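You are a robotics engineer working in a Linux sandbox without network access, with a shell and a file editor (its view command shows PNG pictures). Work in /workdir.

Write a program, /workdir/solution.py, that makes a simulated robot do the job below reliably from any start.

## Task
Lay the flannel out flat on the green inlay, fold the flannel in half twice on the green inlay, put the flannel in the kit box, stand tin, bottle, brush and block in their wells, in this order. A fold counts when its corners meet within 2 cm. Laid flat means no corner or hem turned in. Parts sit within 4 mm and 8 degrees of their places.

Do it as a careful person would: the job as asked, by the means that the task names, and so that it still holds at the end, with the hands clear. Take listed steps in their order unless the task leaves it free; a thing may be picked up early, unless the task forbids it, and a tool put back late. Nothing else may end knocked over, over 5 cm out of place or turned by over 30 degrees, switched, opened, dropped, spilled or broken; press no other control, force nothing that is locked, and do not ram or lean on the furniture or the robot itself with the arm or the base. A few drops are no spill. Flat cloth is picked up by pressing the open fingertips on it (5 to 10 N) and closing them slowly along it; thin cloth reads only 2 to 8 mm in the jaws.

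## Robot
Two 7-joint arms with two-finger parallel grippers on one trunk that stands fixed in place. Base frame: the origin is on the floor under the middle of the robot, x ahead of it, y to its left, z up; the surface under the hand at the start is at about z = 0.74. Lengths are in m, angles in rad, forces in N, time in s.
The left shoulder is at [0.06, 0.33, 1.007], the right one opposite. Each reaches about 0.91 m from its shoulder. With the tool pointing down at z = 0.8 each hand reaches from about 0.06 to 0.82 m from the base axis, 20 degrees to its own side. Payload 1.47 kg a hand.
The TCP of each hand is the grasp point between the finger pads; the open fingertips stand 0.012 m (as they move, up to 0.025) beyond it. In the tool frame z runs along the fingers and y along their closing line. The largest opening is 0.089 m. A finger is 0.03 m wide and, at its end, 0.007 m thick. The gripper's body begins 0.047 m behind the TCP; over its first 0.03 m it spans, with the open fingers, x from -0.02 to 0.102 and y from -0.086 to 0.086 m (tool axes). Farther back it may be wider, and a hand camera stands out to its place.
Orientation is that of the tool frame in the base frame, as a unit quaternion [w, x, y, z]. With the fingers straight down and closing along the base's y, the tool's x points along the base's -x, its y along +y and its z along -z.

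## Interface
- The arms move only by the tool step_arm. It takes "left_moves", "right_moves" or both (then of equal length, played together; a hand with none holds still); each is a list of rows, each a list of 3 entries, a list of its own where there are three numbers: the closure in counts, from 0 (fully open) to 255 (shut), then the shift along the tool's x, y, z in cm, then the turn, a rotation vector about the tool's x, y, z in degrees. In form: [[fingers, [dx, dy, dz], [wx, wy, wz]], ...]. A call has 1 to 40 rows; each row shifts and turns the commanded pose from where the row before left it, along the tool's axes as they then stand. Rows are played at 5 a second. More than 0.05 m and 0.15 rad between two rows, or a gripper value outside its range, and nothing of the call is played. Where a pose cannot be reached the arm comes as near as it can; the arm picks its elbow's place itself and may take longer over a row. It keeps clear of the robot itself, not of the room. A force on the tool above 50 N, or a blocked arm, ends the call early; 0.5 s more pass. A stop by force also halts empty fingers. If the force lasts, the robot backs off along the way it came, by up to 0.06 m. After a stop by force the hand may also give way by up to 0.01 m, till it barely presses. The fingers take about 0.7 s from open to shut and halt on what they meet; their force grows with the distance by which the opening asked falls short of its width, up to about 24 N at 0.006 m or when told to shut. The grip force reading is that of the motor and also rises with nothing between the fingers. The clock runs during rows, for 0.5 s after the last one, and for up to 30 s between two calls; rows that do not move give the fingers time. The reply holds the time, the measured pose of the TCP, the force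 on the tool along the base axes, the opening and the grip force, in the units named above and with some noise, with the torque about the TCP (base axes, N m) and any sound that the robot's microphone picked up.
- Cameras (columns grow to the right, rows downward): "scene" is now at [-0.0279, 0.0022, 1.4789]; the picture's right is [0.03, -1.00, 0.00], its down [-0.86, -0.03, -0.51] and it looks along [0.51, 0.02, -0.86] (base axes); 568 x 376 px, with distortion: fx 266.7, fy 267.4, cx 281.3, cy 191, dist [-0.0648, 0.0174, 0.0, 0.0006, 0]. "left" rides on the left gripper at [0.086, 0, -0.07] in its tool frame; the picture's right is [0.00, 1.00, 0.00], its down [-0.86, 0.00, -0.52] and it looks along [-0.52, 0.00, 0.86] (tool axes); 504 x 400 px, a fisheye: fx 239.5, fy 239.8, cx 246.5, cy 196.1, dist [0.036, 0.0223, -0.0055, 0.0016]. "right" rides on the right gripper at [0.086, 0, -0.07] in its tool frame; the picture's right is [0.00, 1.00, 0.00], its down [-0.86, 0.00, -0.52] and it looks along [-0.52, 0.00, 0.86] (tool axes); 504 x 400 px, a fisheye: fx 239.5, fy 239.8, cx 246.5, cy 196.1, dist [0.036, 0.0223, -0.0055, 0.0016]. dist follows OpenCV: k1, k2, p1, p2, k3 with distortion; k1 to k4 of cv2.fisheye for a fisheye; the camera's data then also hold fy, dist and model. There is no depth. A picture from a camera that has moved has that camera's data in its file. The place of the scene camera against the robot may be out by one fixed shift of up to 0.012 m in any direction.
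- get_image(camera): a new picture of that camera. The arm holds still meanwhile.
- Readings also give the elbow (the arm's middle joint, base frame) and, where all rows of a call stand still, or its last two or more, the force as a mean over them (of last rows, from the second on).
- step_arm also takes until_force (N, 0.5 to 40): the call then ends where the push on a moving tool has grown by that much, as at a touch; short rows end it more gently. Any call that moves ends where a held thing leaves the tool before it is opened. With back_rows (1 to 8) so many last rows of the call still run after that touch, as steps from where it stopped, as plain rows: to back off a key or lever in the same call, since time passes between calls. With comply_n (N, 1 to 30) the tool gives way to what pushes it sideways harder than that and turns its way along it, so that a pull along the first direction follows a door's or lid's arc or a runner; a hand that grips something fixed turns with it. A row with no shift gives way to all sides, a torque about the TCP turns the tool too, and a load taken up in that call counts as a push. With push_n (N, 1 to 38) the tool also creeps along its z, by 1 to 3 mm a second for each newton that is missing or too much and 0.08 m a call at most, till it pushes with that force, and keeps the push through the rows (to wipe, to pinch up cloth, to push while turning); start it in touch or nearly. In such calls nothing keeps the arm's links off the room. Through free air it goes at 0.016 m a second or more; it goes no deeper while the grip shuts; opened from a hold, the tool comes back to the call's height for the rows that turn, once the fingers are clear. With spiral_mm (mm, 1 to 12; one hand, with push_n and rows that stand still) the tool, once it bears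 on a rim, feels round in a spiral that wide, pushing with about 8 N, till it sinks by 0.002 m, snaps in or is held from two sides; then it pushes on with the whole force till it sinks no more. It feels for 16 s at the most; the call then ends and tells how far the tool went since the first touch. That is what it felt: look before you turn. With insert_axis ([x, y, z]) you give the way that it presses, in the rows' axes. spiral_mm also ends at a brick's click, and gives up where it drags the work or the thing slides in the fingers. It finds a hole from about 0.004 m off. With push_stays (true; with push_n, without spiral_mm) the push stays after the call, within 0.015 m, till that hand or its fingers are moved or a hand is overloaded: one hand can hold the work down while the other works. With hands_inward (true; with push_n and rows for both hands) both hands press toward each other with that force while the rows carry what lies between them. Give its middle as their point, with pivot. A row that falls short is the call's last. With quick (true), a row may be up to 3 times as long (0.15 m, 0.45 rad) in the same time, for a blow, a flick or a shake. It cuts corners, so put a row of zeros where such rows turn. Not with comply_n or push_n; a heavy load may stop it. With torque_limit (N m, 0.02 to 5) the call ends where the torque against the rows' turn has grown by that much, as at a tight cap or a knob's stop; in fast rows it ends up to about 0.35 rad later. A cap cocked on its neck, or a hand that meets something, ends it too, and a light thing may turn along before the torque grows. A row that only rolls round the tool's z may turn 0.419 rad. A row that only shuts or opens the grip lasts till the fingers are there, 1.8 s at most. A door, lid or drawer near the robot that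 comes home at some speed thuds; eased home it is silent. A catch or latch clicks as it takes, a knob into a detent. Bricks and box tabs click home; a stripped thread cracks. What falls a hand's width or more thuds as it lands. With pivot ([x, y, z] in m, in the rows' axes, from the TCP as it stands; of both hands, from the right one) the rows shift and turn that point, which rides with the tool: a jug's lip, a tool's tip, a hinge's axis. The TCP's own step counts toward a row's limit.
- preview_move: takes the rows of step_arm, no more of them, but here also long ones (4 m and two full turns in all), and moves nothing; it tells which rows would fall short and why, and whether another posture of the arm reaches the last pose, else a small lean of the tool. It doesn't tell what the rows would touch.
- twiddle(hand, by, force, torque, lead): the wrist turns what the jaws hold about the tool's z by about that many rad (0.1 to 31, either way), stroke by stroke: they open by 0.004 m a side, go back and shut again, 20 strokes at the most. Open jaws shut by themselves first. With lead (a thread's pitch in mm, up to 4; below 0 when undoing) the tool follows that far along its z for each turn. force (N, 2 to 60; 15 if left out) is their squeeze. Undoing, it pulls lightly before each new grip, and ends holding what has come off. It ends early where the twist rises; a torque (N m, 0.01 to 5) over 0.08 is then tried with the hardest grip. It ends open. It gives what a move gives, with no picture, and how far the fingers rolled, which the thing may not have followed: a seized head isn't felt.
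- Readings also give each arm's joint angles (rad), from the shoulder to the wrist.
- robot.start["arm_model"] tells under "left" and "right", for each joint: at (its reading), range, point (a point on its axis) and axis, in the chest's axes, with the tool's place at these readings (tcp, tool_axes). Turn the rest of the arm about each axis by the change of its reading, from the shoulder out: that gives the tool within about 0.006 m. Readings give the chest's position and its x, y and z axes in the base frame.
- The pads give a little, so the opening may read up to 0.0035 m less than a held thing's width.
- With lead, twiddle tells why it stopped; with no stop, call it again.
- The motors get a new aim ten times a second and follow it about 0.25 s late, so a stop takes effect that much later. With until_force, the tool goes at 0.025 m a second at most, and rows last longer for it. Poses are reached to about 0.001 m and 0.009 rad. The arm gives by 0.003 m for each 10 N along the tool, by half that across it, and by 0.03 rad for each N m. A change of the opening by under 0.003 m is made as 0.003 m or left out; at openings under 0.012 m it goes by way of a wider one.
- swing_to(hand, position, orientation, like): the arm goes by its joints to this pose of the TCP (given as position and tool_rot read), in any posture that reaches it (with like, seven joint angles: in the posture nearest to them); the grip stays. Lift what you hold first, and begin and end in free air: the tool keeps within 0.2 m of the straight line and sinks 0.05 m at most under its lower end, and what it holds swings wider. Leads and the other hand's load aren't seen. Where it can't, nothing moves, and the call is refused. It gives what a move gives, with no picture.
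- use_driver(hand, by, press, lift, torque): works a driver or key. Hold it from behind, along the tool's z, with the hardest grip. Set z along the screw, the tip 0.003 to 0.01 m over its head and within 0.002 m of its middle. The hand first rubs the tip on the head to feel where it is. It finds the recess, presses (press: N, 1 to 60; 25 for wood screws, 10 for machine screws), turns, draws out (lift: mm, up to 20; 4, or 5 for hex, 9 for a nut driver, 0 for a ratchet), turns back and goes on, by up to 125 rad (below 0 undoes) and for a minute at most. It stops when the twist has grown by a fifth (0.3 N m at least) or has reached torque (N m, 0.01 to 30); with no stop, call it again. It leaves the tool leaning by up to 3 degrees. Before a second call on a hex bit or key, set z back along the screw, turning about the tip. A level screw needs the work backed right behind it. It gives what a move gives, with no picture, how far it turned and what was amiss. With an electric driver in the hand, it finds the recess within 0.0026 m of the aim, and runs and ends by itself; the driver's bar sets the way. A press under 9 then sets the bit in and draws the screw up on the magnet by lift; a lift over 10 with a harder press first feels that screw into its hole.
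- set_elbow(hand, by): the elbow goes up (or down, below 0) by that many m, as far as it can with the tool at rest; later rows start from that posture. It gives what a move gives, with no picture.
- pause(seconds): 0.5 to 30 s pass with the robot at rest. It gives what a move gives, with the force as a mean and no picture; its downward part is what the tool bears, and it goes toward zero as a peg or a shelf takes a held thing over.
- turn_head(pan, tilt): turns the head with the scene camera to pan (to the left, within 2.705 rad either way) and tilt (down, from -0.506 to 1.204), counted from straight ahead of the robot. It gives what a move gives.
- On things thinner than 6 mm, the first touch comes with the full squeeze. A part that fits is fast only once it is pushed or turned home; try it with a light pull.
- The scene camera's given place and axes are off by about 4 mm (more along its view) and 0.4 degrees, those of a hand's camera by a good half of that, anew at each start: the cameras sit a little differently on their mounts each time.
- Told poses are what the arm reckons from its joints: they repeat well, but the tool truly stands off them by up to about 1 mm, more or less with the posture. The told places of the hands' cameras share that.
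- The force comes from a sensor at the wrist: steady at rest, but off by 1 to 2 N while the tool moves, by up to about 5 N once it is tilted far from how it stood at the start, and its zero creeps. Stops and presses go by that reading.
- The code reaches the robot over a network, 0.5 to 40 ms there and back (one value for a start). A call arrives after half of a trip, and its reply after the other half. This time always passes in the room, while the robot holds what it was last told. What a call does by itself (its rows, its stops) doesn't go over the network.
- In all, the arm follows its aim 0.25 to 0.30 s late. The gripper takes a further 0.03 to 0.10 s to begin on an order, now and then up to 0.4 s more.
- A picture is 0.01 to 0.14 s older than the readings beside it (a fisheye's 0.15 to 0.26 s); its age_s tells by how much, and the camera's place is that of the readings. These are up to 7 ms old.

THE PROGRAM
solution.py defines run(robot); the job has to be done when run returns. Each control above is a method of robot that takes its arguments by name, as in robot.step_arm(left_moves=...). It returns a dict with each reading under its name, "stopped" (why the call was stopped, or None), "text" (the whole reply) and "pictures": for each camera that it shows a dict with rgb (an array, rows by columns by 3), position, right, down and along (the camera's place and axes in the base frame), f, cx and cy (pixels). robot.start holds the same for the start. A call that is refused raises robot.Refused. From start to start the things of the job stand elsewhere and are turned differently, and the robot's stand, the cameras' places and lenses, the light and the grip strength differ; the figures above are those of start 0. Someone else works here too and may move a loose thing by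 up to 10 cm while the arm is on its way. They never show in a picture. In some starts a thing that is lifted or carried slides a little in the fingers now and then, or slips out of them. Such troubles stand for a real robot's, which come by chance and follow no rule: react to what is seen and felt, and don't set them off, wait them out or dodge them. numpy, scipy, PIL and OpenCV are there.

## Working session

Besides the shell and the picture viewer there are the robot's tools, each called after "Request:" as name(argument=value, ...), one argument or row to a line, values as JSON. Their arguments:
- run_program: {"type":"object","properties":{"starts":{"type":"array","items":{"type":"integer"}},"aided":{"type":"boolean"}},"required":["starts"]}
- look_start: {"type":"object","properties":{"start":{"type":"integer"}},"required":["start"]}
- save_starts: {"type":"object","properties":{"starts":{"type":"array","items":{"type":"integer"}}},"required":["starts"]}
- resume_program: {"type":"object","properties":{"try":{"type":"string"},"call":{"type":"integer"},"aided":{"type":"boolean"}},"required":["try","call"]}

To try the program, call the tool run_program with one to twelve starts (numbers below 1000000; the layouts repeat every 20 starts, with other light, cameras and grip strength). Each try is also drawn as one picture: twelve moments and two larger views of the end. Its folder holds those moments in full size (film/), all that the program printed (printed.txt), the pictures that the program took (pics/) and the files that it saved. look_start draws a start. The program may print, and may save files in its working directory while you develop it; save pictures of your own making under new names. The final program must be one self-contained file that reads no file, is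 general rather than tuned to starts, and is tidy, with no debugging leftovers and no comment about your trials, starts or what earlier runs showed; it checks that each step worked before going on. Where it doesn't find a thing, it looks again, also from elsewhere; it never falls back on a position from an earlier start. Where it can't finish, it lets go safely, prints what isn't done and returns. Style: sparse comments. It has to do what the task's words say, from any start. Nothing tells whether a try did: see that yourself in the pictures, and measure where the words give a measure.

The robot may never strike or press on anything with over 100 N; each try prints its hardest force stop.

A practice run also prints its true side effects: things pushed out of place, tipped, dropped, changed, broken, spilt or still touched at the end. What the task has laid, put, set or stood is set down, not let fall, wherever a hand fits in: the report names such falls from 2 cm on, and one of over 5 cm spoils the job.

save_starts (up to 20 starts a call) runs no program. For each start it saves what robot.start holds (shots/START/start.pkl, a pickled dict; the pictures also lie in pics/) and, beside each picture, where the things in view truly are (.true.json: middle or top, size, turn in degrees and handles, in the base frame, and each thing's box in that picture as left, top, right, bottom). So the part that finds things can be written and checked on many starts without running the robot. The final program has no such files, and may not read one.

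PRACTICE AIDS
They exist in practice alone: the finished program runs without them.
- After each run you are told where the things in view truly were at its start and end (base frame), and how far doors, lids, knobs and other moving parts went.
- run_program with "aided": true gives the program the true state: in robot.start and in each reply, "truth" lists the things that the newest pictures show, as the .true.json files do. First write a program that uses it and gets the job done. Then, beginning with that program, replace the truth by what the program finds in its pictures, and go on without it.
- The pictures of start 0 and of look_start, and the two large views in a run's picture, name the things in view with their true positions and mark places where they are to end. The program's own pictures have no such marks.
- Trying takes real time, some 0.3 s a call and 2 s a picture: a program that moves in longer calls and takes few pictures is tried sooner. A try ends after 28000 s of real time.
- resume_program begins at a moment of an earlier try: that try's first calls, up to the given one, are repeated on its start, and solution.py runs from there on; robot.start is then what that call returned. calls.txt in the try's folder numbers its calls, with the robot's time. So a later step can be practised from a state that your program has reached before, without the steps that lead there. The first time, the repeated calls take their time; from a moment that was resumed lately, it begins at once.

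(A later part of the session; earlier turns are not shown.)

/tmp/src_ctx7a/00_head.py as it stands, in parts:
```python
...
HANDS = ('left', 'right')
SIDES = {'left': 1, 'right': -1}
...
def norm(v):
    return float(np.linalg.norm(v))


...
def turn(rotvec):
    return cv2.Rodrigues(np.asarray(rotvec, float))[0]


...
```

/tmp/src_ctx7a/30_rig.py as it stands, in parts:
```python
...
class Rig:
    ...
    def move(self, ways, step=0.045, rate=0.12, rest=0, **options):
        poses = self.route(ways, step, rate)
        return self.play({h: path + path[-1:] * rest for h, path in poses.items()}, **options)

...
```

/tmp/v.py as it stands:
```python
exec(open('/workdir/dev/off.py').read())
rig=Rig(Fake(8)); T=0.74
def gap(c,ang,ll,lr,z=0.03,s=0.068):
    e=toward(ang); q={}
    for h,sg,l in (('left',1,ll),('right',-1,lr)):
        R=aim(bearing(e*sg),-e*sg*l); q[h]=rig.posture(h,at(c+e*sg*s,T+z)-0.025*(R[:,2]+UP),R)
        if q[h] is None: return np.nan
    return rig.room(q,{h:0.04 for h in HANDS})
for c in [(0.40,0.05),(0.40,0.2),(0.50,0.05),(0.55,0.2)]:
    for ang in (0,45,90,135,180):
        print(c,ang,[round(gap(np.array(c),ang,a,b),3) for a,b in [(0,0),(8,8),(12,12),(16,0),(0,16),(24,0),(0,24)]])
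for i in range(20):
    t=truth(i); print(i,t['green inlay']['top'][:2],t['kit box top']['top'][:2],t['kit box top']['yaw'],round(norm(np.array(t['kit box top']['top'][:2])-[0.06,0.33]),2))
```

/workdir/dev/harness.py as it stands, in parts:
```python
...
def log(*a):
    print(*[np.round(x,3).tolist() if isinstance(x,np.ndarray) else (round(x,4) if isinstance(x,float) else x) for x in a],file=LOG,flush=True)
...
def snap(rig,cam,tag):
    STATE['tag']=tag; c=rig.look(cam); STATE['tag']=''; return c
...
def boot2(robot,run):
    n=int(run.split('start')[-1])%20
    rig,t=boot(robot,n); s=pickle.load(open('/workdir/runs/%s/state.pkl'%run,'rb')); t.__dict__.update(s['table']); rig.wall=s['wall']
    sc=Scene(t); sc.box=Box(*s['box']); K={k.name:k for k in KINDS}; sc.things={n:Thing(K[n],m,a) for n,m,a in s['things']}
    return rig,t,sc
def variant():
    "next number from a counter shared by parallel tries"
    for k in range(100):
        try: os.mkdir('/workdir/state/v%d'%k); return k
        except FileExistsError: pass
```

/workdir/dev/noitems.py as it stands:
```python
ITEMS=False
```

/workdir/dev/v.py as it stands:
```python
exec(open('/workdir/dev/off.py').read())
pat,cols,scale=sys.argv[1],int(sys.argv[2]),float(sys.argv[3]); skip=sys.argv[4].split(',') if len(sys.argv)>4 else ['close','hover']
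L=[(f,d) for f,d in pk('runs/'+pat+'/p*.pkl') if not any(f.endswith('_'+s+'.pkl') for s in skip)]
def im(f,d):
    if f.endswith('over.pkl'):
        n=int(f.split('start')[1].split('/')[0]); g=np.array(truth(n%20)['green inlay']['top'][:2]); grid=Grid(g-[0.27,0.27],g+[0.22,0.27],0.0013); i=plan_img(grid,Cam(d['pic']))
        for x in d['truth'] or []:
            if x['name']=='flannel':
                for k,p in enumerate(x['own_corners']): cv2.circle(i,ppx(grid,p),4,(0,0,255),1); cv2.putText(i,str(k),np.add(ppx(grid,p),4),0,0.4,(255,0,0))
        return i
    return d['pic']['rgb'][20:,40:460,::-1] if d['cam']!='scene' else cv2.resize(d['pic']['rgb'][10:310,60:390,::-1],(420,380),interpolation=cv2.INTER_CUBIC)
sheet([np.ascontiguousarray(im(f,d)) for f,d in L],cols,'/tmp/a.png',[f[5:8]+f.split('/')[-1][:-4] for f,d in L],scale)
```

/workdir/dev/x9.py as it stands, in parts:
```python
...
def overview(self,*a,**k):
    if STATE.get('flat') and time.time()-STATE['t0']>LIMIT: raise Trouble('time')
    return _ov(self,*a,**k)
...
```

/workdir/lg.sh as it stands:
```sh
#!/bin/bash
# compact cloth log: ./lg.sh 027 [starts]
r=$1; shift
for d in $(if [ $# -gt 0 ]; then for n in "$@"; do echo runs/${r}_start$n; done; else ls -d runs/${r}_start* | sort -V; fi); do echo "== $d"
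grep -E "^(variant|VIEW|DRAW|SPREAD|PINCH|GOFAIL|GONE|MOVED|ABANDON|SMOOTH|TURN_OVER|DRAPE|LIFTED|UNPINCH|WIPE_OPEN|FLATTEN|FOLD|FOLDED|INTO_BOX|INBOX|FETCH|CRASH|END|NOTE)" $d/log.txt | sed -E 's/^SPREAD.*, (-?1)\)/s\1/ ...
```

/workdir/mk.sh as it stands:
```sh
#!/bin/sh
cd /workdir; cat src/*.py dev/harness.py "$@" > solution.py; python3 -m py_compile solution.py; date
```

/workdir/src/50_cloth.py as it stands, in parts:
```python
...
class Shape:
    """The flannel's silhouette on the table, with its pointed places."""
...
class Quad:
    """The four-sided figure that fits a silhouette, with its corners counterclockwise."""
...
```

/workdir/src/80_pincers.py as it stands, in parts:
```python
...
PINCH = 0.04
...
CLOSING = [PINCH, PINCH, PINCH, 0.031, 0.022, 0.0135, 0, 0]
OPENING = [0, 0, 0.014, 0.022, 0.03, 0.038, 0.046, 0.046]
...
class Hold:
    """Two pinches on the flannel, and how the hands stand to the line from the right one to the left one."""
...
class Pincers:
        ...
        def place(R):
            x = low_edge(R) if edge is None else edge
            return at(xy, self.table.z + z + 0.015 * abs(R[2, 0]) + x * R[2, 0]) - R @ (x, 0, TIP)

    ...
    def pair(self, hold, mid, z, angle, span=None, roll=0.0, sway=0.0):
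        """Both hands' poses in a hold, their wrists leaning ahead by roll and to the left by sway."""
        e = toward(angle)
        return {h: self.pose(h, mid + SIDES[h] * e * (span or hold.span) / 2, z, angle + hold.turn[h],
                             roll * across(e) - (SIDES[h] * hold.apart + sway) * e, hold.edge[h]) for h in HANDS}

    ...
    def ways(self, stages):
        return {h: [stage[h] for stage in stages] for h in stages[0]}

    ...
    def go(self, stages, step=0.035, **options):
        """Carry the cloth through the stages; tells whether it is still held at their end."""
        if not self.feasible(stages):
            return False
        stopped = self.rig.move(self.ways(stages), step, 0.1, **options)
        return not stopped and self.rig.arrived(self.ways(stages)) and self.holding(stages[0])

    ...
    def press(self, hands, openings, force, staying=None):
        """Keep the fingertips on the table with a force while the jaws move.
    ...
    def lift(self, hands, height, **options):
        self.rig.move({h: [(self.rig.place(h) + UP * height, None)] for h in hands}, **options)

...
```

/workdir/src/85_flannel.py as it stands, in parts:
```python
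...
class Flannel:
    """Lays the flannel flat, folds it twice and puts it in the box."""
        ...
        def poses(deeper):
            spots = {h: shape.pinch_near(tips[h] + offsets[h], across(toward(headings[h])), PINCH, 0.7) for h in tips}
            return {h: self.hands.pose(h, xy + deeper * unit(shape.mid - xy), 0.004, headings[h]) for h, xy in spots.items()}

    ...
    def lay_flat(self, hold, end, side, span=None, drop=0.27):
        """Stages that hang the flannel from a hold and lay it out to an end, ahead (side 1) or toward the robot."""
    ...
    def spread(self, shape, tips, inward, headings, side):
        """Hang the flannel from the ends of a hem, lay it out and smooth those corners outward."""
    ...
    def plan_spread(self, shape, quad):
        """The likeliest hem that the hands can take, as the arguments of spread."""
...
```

Request:
resume_program(
  try="037_start17",
  call=63,
  aided=true,
)

```text
start 17: the program ran to its end; ended at 146 s after 22 calls; force stops 0; side effects: none; picture: runs/041_start17/film.png
truly, at the start (base frame, m): flannel middle [0.458, 0.144, 0.756], its own corners [[0.544, 0.224, 0.741], [0.467, 0.155, 0.741], [0.346, 0.001, 0.741], [0.444, 0.224, 0.741]], 30% lying open; green inlay top [0.47, 0.15, 0.74], turned -90.0 degrees; kit box top [0.411, -0.145, 0.746], turned 177.0 degrees; kit box middle [0.41, -0.178, 0.755], turned 177.0 degrees; polish tin middle [0.623, -0.252, 0.763], turned -78.0 degrees; cleaner bottle middle [0.567, -0.35, 0.776], turned 133.0 degrees; round brush middle [0.671, -0.147, 0.757], turned 103.0 degrees; buffing block middle [0.594, -0.119, 0.776], turned -78.0 degrees; small goods board middle [0.615, -0.216, 0.743], turned -78.0 degrees
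truly, at the end (base frame, m): flannel middle [0.425, 0.197, 0.743], its own corners [[0.281, 0.03, 0.753], [0.581, 0.067, 0.747], [0.557, 0.372, 0.745], [0.299, 0.311, 0.749]], 86% lying open; green inlay top [0.47, 0.15, 0.74], turned -90.0 degrees; kit box top [0.411, -0.145, 0.746], turned 177.0 degrees; kit box middle [0.41, -0.178, 0.755], turned 177.0 degrees; polish tin middle [0.623, -0.252, 0.763], turned -78.0 degrees; cleaner bottle middle [0.567, -0.35, 0.776], turned 133.0 degrees; round brush middle [0.671, -0.147, 0.757], turned 103.0 degrees; buffing block middle [0.594, -0.119, 0.776], turned -78.0 degrees; small goods board middle [0.615, -0.216, 0.743], turned -78.0 degrees
```

Request:
resume_program(
  try="037_start17",
  call=63,
  aided=true,
)

```text
start 17: the program ran to its end; ended at 146 s after 22 calls; force stops 0; side effects: none; picture: runs/042_start17/film.png
truly, at the start (base frame, m): flannel middle [0.458, 0.144, 0.756], its own corners [[0.544, 0.224, 0.741], [0.467, 0.155, 0.741], [0.346, 0.001, 0.741], [0.444, 0.224, 0.741]], 30% lying open; green inlay top [0.47, 0.15, 0.74], turned -90.0 degrees; kit box top [0.411, -0.145, 0.746], turned 177.0 degrees; kit box middle [0.41, -0.178, 0.755], turned 177.0 degrees; polish tin middle [0.623, -0.252, 0.763], turned -78.0 degrees; cleaner bottle middle [0.567, -0.35, 0.776], turned 133.0 degrees; round brush middle [0.671, -0.147, 0.757], turned 103.0 degrees; buffing block middle [0.594, -0.119, 0.776], turned -78.0 degrees; small goods board middle [0.615, -0.216, 0.743], turned -78.0 degrees
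truly, at the end (base frame, m): flannel middle [0.428, 0.197, 0.743], its own corners [[0.285, 0.032, 0.746], [0.584, 0.067, 0.746], [0.565, 0.37, 0.745], [0.319, 0.334, 0.744]], 88% lying open; green inlay top [0.47, 0.15, 0.74], turned -90.0 degrees; kit box top [0.411, -0.145, 0.746], turned 177.0 degrees; kit box middle [0.41, -0.178, 0.755], turned 177.0 degrees; polish tin middle [0.623, -0.252, 0.763], turned -78.0 degrees; cleaner bottle middle [0.567, -0.35, 0.776], turned 133.0 degrees; round brush middle [0.671, -0.147, 0.757], turned 103.0 degrees; buffing block middle [0.594, -0.119, 0.776], turned -78.0 degrees; small goods board middle [0.615, -0.216, 0.743], turned -78.0 degrees
```

Request:
resume_program(
  try="037_start17",
  call=63,
  aided=true,
)

```text
start 17: the program ran to its end; ended at 147 s after 22 calls; force stops 0; side effects: none; picture: runs/043_start17/film.png
truly, at the start (base frame, m): flannel middle [0.458, 0.144, 0.756], its own corners [[0.544, 0.224, 0.741], [0.467, 0.155, 0.741], [0.346, 0.001, 0.741], [0.444, 0.224, 0.741]], 30% lying open; green inlay top [0.47, 0.15, 0.74], turned -90.0 degrees; kit box top [0.411, -0.145, 0.746], turned 177.0 degrees; kit box middle [0.41, -0.178, 0.755], turned 177.0 degrees; polish tin middle [0.623, -0.252, 0.763], turned -78.0 degrees; cleaner bottle middle [0.567, -0.35, 0.776], turned 133.0 degrees; round brush middle [0.671, -0.147, 0.757], turned 103.0 degrees; buffing block middle [0.594, -0.119, 0.776], turned -78.0 degrees; small goods board middle [0.615, -0.216, 0.743], turned -78.0 degrees
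truly, at the end (base frame, m): flannel middle [0.424, 0.196, 0.743], its own corners [[0.284, 0.029, 0.759], [0.58, 0.066, 0.747], [0.559, 0.37, 0.745], [0.294, 0.308, 0.746]], 90% lying open; green inlay top [0.47, 0.15, 0.74], turned -90.0 degrees; kit box top [0.411, -0.145, 0.746], turned 177.0 degrees; kit box middle [0.41, -0.178, 0.755], turned 177.0 degrees; polish tin middle [0.623, -0.252, 0.763], turned -78.0 degrees; cleaner bottle middle [0.567, -0.35, 0.776], turned 133.0 degrees; round brush middle [0.671, -0.147, 0.757], turned 103.0 degrees; buffing block middle [0.594, -0.119, 0.776], turned -78.0 degrees; small goods board middle [0.615, -0.216, 0.743], turned -78.0 degrees
```

```bash
cd /workdir; python dev/v.py '04[123]_start17' 6 0.75 close,hover; for r in 041 042 043; do ./lg.sh $r; done
```

```text
== runs/041_start17
variant 0 
 3 a.60 [262,298,126,365] [441,304] b11 s16 .59 d [162,288,239,297,437,143]  s-1 P [21,23] NOTE span 0.2363 0.2455 None 
 22 a.89 [300,308,265,297] [433,393] b6 s12 .86 d [302,306,265,282,440,373] tuck [7,4,19,8] 
== runs/042_start17
variant 1 
 3 a.60 [262,298,126,365] [442,304] b11 s16 .59 d [162,288,239,297,437,143]  s-1 P [16,21] NOTE span 0.2536 0.263 None 
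 22 a.91 [304,311,268,305] [440,398] b9 s7 .88 d [301,304,249,304,439,376] tuck [9,1,19,2] 
== runs/043_start17
variant 2 
 3 a.60 [262,298,126,365] [441,304] b11 s16 .59 d [162,288,239,297,437,143]  s-1 P [21,23] NOTE span 0.2381 0.2535 stopped in row 2 (right hand): the force on the tool changed by as much as was asked; the commanded pose now lies on the row's line,as far along as the tool got 
 22 a.93 [295,307,300,294] [429,416] b17 s14 .9 d [299,305,272,279,438,375] tuck [7,4,33,10] 
```

View /tmp/a.png

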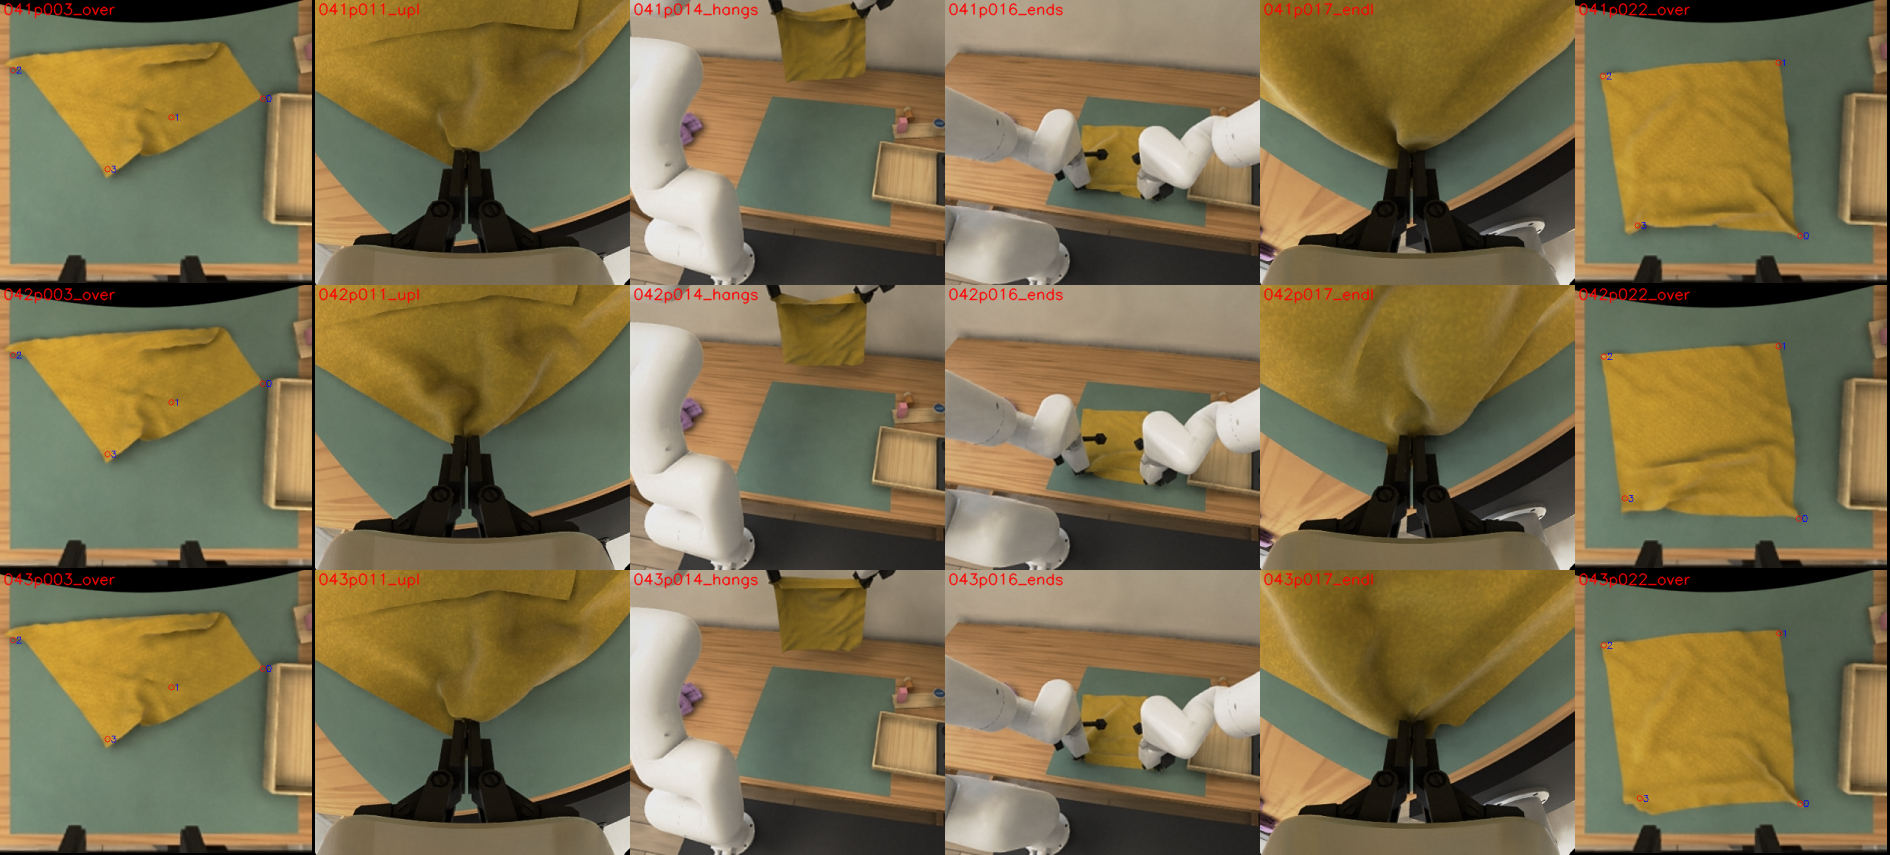

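```bash
cd /workdir && sed -i 's/sheet(ims,10,.\/tmp\/a.png.,lb,0.57)/sheet(ims,8,"\/tmp\/a.png",lb,0.75)/' dev/k.py && python dev/k.py 036,037 1; for n in 8 9 10 14 11 13; do grep -E "^(PINCH|UNPINCH)" runs/037_start$n/log.txt | head -3 | tr '\n' ' '; echo; done
```

```text
PINCH 48 True [0.002] PINCH 57 True [0.0036] UNPINCH 60 
PINCH 47 True [0.002] PINCH 56 True [0.0023] PINCH 68 True [0.0036] 
PINCH 50 True [0.002] PINCH 59 True [0.002] PINCH 72 True [0.002, 0.002] 
PINCH 46 True [0.002] PINCH 55 True [0.0024] PINCH 69 True [0.002, 0.0032] 
PINCH 58 True [0.0021] PINCH 67 True [0.0021] UNPINCH 83 
PINCH 45 True [0.0019] PINCH 54 True [0.0019] PINCH 68 True [0.0016, 0.0024] 
```

View /tmp/a.png

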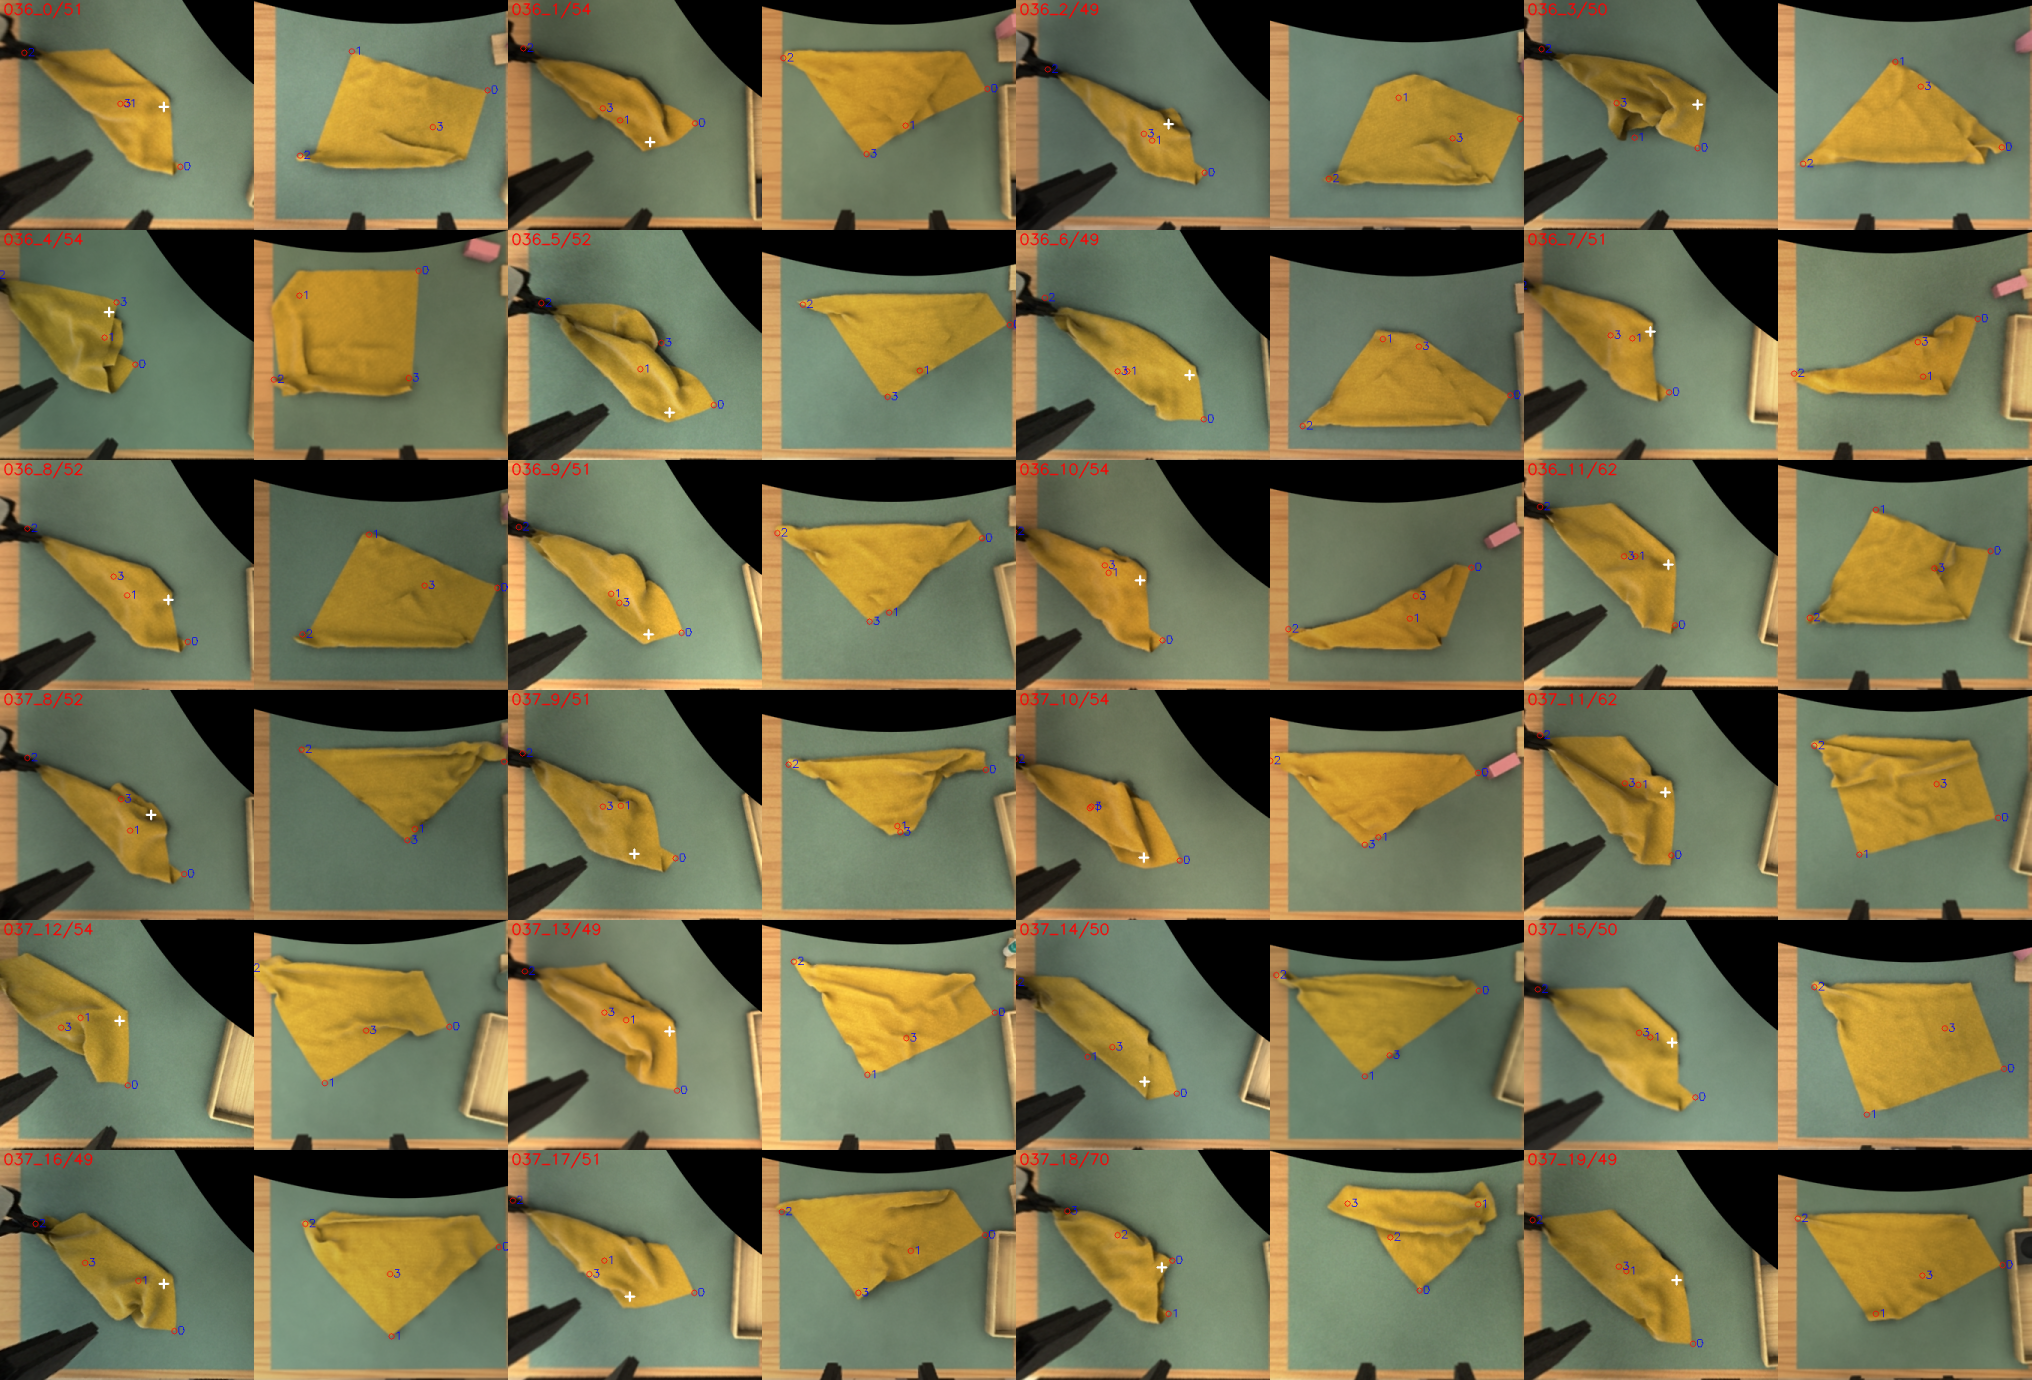

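```bash
cd /workdir && grep -E "^# (1[0-9]) " runs/043_start17/log.txt | cut -c1-330; cat > dev/x10.py <<'E'
V=variant()
D,W,TOE,BACK=[(0.02,0.036,30,0.002),(0.02,0.036,55,0.002),(0.02,0.036,0,0.002)][V]
CORNER=D; PINCH=W
CLOSING[:]=[W,W,W,W-0.009,W-0.018,0.0135,0,0]
Shape.pinch_near=lambda self,xy,*a: xy
def pics(rig,tag,cams=('scene','left')):
    for c in cams: snap(rig,c,tag+c[0])
def hang_and_lay(self, end, side, slack):
    hands, rig = self.hands, self.rig
    hold = Hold(hands.poses())
    hold.span-=0.01
    hands.go([hands.pair(hold,hold.mid,0.1,hold.angle)])
    for h in HANDS: hold.turn[h]+=SIDES[h]*side*TOE
    if not hands.go(self.lay_flat(hold, end, side,None,0.29)[0], 0.04, rest=2): return False
    span = hold.span
    before = norm(rig.place('left') - rig.place('right'))
    felt = rig.move(hands.ways(self.lay_flat(hold, end, side, span + 0.06,0.29)[1][:1]), 0.02, until_force=2.0)
    span += norm(rig.place('left') - rig.place('right')) - before - BACK
    log('NOTE span',hold.span,span,bool(felt))
    st=self.lay_flat(hold, end, side, span,0.29)[1]
    pics(rig,'hang',('scene',))
    hands.go(st); pics(rig,'end')
    self.let_go_at = [rig.place(h)[:2] for h in HANDS]
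    hands.press(HANDS, OPENING, 5)
    hands.lift(HANDS, 0.1)
    return False
Flannel.hang_and_lay=hang_and_lay
def run(robot):
    rig,t,sc=boot2(robot,'037_start17'); f=Flannel(sc); log('variant',V)
    try:
        s=f.overview(); f.spread(s,*f.plan_spread(s,Quad(s))); f.overview()
    except Trouble as e: log('NOTE trouble',repr(e))
E
rm -rf state/v*; ./mk.sh dev/h2.py dev/h3.py dev/noitems.py dev/x10.py
```

```text
# 10 step_arm  t=127.7 (7)   l [0.4203, 0.219, 0.8029] F[-0.1, 0.2, -0.5] w0.0021/27.9 r [0.5337, 0.0104, 0.8011] F[0.3, 0.0, -0.1] w0.0023/4.3
# 11 get_image left t=None (1)  
# 12 step_arm  t=132.1 (19)   l [0.7072, 0.2983, 1.113] F[-0.7, -0.1, -0.1] w0.0021/27.8 r [0.7025, 0.0553, 1.1138] F[0.2, -0.3, -0.4] w0.0023/4.5
# 13 step_arm  t=134.0 (7) stopped in row 2 (right hand): the force on the tool changed by as much as was asked; the commanded pose now l  l [0.7072, 0.3097, 1.1125] F[-0.5, -0.9, -0.2] w0.0021/27.6 r [0.7022, 0.0453, 1.114] F[0.2, 0.5, -0.4] w0.0023/4.3
# 14 get_image scene t=None (3)  
# 15 step_arm  t=139.4 (21)   l [0.3052, 0.3068, 0.7726] F[0.0, -0.5, 0.1] w0.0021/27.4 r [0.3029, 0.0524, 0.7726] F[0.5, 0.7, 0.0] w0.0023/4.0
# 16 get_image scene t=None (1)  
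# 17 get_image left t=None (1)  
# 18 step_arm  t=141.6 (7)   l [0.2901, 0.3225, 0.7715] F[-0.2, -0.1, -0.6] w0.0463/0.1 r [0.2869, 0.0372, 0.7709] F[0.2, -0.2, -0.1] w0.0468/0.1
# 19 step_arm  t=142.8 (4)   l [0.2897, 0.3223, 0.8716] F[-0.3, 0.3, -0.5] w0.0463/0.1 r [0.2869, 0.0375, 0.8709] F[0.3, -0.2, -0.3] w0.0468/0.2
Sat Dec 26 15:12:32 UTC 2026
```

Request:
resume_program(
  try="037_start17",
  call=63,
  aided=true,
)

```text
start 17: the program ran to its end; ended at 151 s after 22 calls; force stops 0; side effects: none; picture: runs/044_start17/film.png
truly, at the start (base frame, m): flannel middle [0.458, 0.144, 0.756], its own corners [[0.544, 0.224, 0.741], [0.467, 0.155, 0.741], [0.346, 0.001, 0.741], [0.444, 0.224, 0.741]], 30% lying open; green inlay top [0.47, 0.15, 0.74], turned -90.0 degrees; kit box top [0.411, -0.145, 0.746], turned 177.0 degrees; kit box middle [0.41, -0.178, 0.755], turned 177.0 degrees; polish tin middle [0.623, -0.252, 0.763], turned -78.0 degrees; cleaner bottle middle [0.567, -0.35, 0.776], turned 133.0 degrees; round brush middle [0.671, -0.147, 0.757], turned 103.0 degrees; buffing block middle [0.594, -0.119, 0.776], turned -78.0 degrees; small goods board middle [0.615, -0.216, 0.743], turned -78.0 degrees
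truly, at the end (base frame, m): flannel middle [0.424, 0.199, 0.744], its own corners [[0.284, 0.032, 0.743], [0.579, 0.071, 0.747], [0.541, 0.373, 0.745], [0.324, 0.321, 0.741]], 83% lying open; green inlay top [0.47, 0.15, 0.74], turned -90.0 degrees; kit box top [0.411, -0.145, 0.746], turned 177.0 degrees; kit box middle [0.41, -0.178, 0.755], turned 177.0 degrees; polish tin middle [0.623, -0.252, 0.763], turned -78.0 degrees; cleaner bottle middle [0.567, -0.35, 0.776], turned 133.0 degrees; round brush middle [0.671, -0.147, 0.757], turned 103.0 degrees; buffing block middle [0.594, -0.119, 0.776], turned -78.0 degrees; small goods board middle [0.615, -0.216, 0.743], turned -78.0 degrees
```

Request:
resume_program(
  try="037_start17",
  call=63,
  aided=true,
)

```text
start 17: the program ran to its end; ended at 138 s after 17 calls; force stops 0; side effects: none; picture: runs/045_start17/film.png
truly, at the start (base frame, m): flannel middle [0.458, 0.144, 0.756], its own corners [[0.544, 0.224, 0.741], [0.467, 0.155, 0.741], [0.346, 0.001, 0.741], [0.444, 0.224, 0.741]], 30% lying open; green inlay top [0.47, 0.15, 0.74], turned -90.0 degrees; kit box top [0.411, -0.145, 0.746], turned 177.0 degrees; kit box middle [0.41, -0.178, 0.755], turned 177.0 degrees; polish tin middle [0.623, -0.252, 0.763], turned -78.0 degrees; cleaner bottle middle [0.567, -0.35, 0.776], turned 133.0 degrees; round brush middle [0.671, -0.147, 0.757], turned 103.0 degrees; buffing block middle [0.594, -0.119, 0.776], turned -78.0 degrees; small goods board middle [0.615, -0.216, 0.743], turned -78.0 degrees
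truly, at the end (base frame, m): flannel middle [0.493, 0.167, 0.745], its own corners [[0.448, -0.039, 0.743], [0.448, 0.121, 0.741], [0.545, 0.38, 0.76], [0.38, 0.222, 0.747]], 54% lying open; green inlay top [0.47, 0.15, 0.74], turned -90.0 degrees; kit box top [0.411, -0.145, 0.746], turned 177.0 degrees; kit box middle [0.41, -0.178, 0.755], turned 177.0 degrees; polish tin middle [0.623, -0.252, 0.763], turned -78.0 degrees; cleaner bottle middle [0.567, -0.35, 0.776], turned 133.0 degrees; round brush middle [0.671, -0.147, 0.757], turned 103.0 degrees; buffing block middle [0.594, -0.119, 0.776], turned -78.0 degrees; small goods board middle [0.615, -0.216, 0.743], turned -78.0 degrees
```

Request:
resume_program(
  try="037_start17",
  call=63,
  aided=true,
)

```text
start 17: the program ran to its end; ended at 153 s after 25 calls; force stops 0; side effects: none; picture: runs/046_start17/film.png
truly, at the start (base frame, m): flannel middle [0.458, 0.144, 0.756], its own corners [[0.544, 0.224, 0.741], [0.467, 0.155, 0.741], [0.346, 0.001, 0.741], [0.444, 0.224, 0.741]], 30% lying open; green inlay top [0.47, 0.15, 0.74], turned -90.0 degrees; kit box top [0.411, -0.145, 0.746], turned 177.0 degrees; kit box middle [0.41, -0.178, 0.755], turned 177.0 degrees; polish tin middle [0.623, -0.252, 0.763], turned -78.0 degrees; cleaner bottle middle [0.567, -0.35, 0.776], turned 133.0 degrees; round brush middle [0.671, -0.147, 0.757], turned 103.0 degrees; buffing block middle [0.594, -0.119, 0.776], turned -78.0 degrees; small goods board middle [0.615, -0.216, 0.743], turned -78.0 degrees
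truly, at the end (base frame, m): flannel middle [0.428, 0.197, 0.743], its own corners [[0.284, 0.029, 0.743], [0.583, 0.069, 0.746], [0.563, 0.374, 0.745], [0.321, 0.334, 0.741]], 86% lying open; green inlay top [0.47, 0.15, 0.74], turned -90.0 degrees; kit box top [0.411, -0.145, 0.746], turned 177.0 degrees; kit box middle [0.41, -0.178, 0.755], turned 177.0 degrees; polish tin middle [0.623, -0.252, 0.763], turned -78.0 degrees; cleaner bottle middle [0.567, -0.35, 0.776], turned 133.0 degrees; round brush middle [0.671, -0.147, 0.757], turned 103.0 degrees; buffing block middle [0.594, -0.119, 0.776], turned -78.0 degrees; small goods board middle [0.615, -0.216, 0.743], turned -78.0 degrees
```

```bash
cd /workdir; python dev/v.py '04[456]_start17' 5 0.85 close,hover; for r in 044 045 046; do ./lg.sh $r; grep -E "^# (1[1-7]) step" runs/${r}_start17/log.txt | sed 's/stopped in.* l /STOP l /' | cut -c1-200; done
```

```text
== runs/044_start17
variant 0 
 3 a.60 [262,298,126,365] [441,304] b11 s16 .59 d [162,288,239,297,437,143]  s-1 P [21,21] NOTE span 0.2383 0.2776 True 
 22 a.86 [311,283,261,299] [430,383] b9 s21 .83 d [298,304,223,292,427,357] tuck [6,30,22,7] 
# 11 step_arm  t=129.4 (8)   l [0.4158, 0.2161, 0.8655] F[-0.3, 0.0, -0.4] w0.0021/27.6 r [0.5291, 0.0056, 0.8655] F[0.7, 0.1, 0.6] w0.0021/27.5
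# 12 step_arm  t=134.8 (31)   l [0.7255, 0.2985, 1.1284] F[-1.3, 0.2, -0.2] w0.0021/28.0 r [0.7192, 0.0553, 1.1307] F[0.3, -0.3, 0.0] w0.0021/27.8
# 13 step_arm  t=137.2 (10) STOP l [0.7246, 0.3197, 1.1302] F[-1.2, -1.2, 0.2] w0.0021/27.8 r [0.7208, 0.0352, 1.1314] F[0.0, 0.9, 0.2] w0.0021/28.3
# 15 step_arm  t=142.6 (24)   l [0.3042, 0.3146, 0.7743] F[-0.1, -1.4, -0.3] w0.0021/27.5 r [0.3031, 0.0432, 0.7707] F[0.7, 1.6, 0.3] w0.0021/28.2
== runs/045_start17
variant 1 
 3 a.60 [261,298,128,364] [442,304] b12 s16 .59 d [162,288,239,297,437,143]  s-1 P [29,21] GOFAIL 14 [29,21] 
 17 a.56 [225,287,141,361] [433,294] b10 s18 .54 d [160,277,229,270,430,122]  
# 11 step_arm  t=128.9 (4)   l [0.4036, 0.2237, 0.7691] F[-0.1, 0.0, 0.0] w0.0359/0.0
# 12 step_arm  t=131.1 (10)   l [0.4208, 0.2185, 0.7661] F[-1.2, 1.6, 8.3] w0.0029/28.0
# 13 step_arm  t=132.4 (5)   l [0.4199, 0.2193, 0.8022] F[-0.3, 0.0, -0.4] w0.0029/28.0
# 14 step_arm  t=133.5 (5)   l [0.4218, 0.2149, 0.8656] F[-0.4, 0.1, -0.6] w0.0029/27.5 r [0.529, 0.0061, 0.8653] F[0.2, 0.3, 0.1] w0.0021/27.7
# 15 step_arm  t=136.4 (13)   r [0.3995, -0.2399, 0.9891] F[0.4, -0.1, 0.0] w0.0403/0.1
# 16 step_arm  t=138.0 (4)   l [0.3884, 0.1802, 1.0763] F[-0.5, -0.1, -0.2] w0.0408/0.0
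== runs/046_start17
variant 2 
 3 a.60 [261,298,128,364] [441,304] b12 s16 .59 d [162,288,239,297,437,143]  s-1 P [21,21] NOTE span 0.234 0.2732 True 
 25 a.89 [301,310,260,305] [442,387] b5 s9 .86 d [302,306,245,307,444,373] tuck [7,2,12,3] 
# 11 step_arm  t=129.4 (4)   l [0.4038, 0.2234, 0.769] F[-0.4, 0.4, -0.4] w0.0359/0.0
# 12 step_arm  t=131.6 (10)   l [0.4203, 0.2184, 0.7662] F[-2.1, 1.3, 8.8] w0.0044/4.5
# 13 step_arm  t=132.9 (5)   l [0.4201, 0.2184, 0.8022] F[-0.5, 0.0, -0.4] w0.0021/28.0
# 14 step_arm  t=133.9 (5)   l [0.4221, 0.2143, 0.8656] F[-0.1, -0.3, -0.4] w0.0021/27.5 r [0.5287, 0.0055, 0.8648] F[0.5, 0.2, 0.1] w0.0021/28.2
# 15 step_arm  t=138.1 (22)   l [0.725, 0.2973, 1.1316] F[-1.1, 0.0, -0.2] w0.0021/27.3 r [0.718, 0.0543, 1.1349] F[0.4, -0.1, -0.1] w0.0021/27.8
# 16 step_arm  t=140.5 (11) STOP l [0.7255, 0.3188, 1.1319] F[-0.9, -1.6, 0.1] w0.0021/28.0 r [0.7185, 0.0346, 1.1334] F[0.5, 1.2, -0.5] w0.0021/28.0
```

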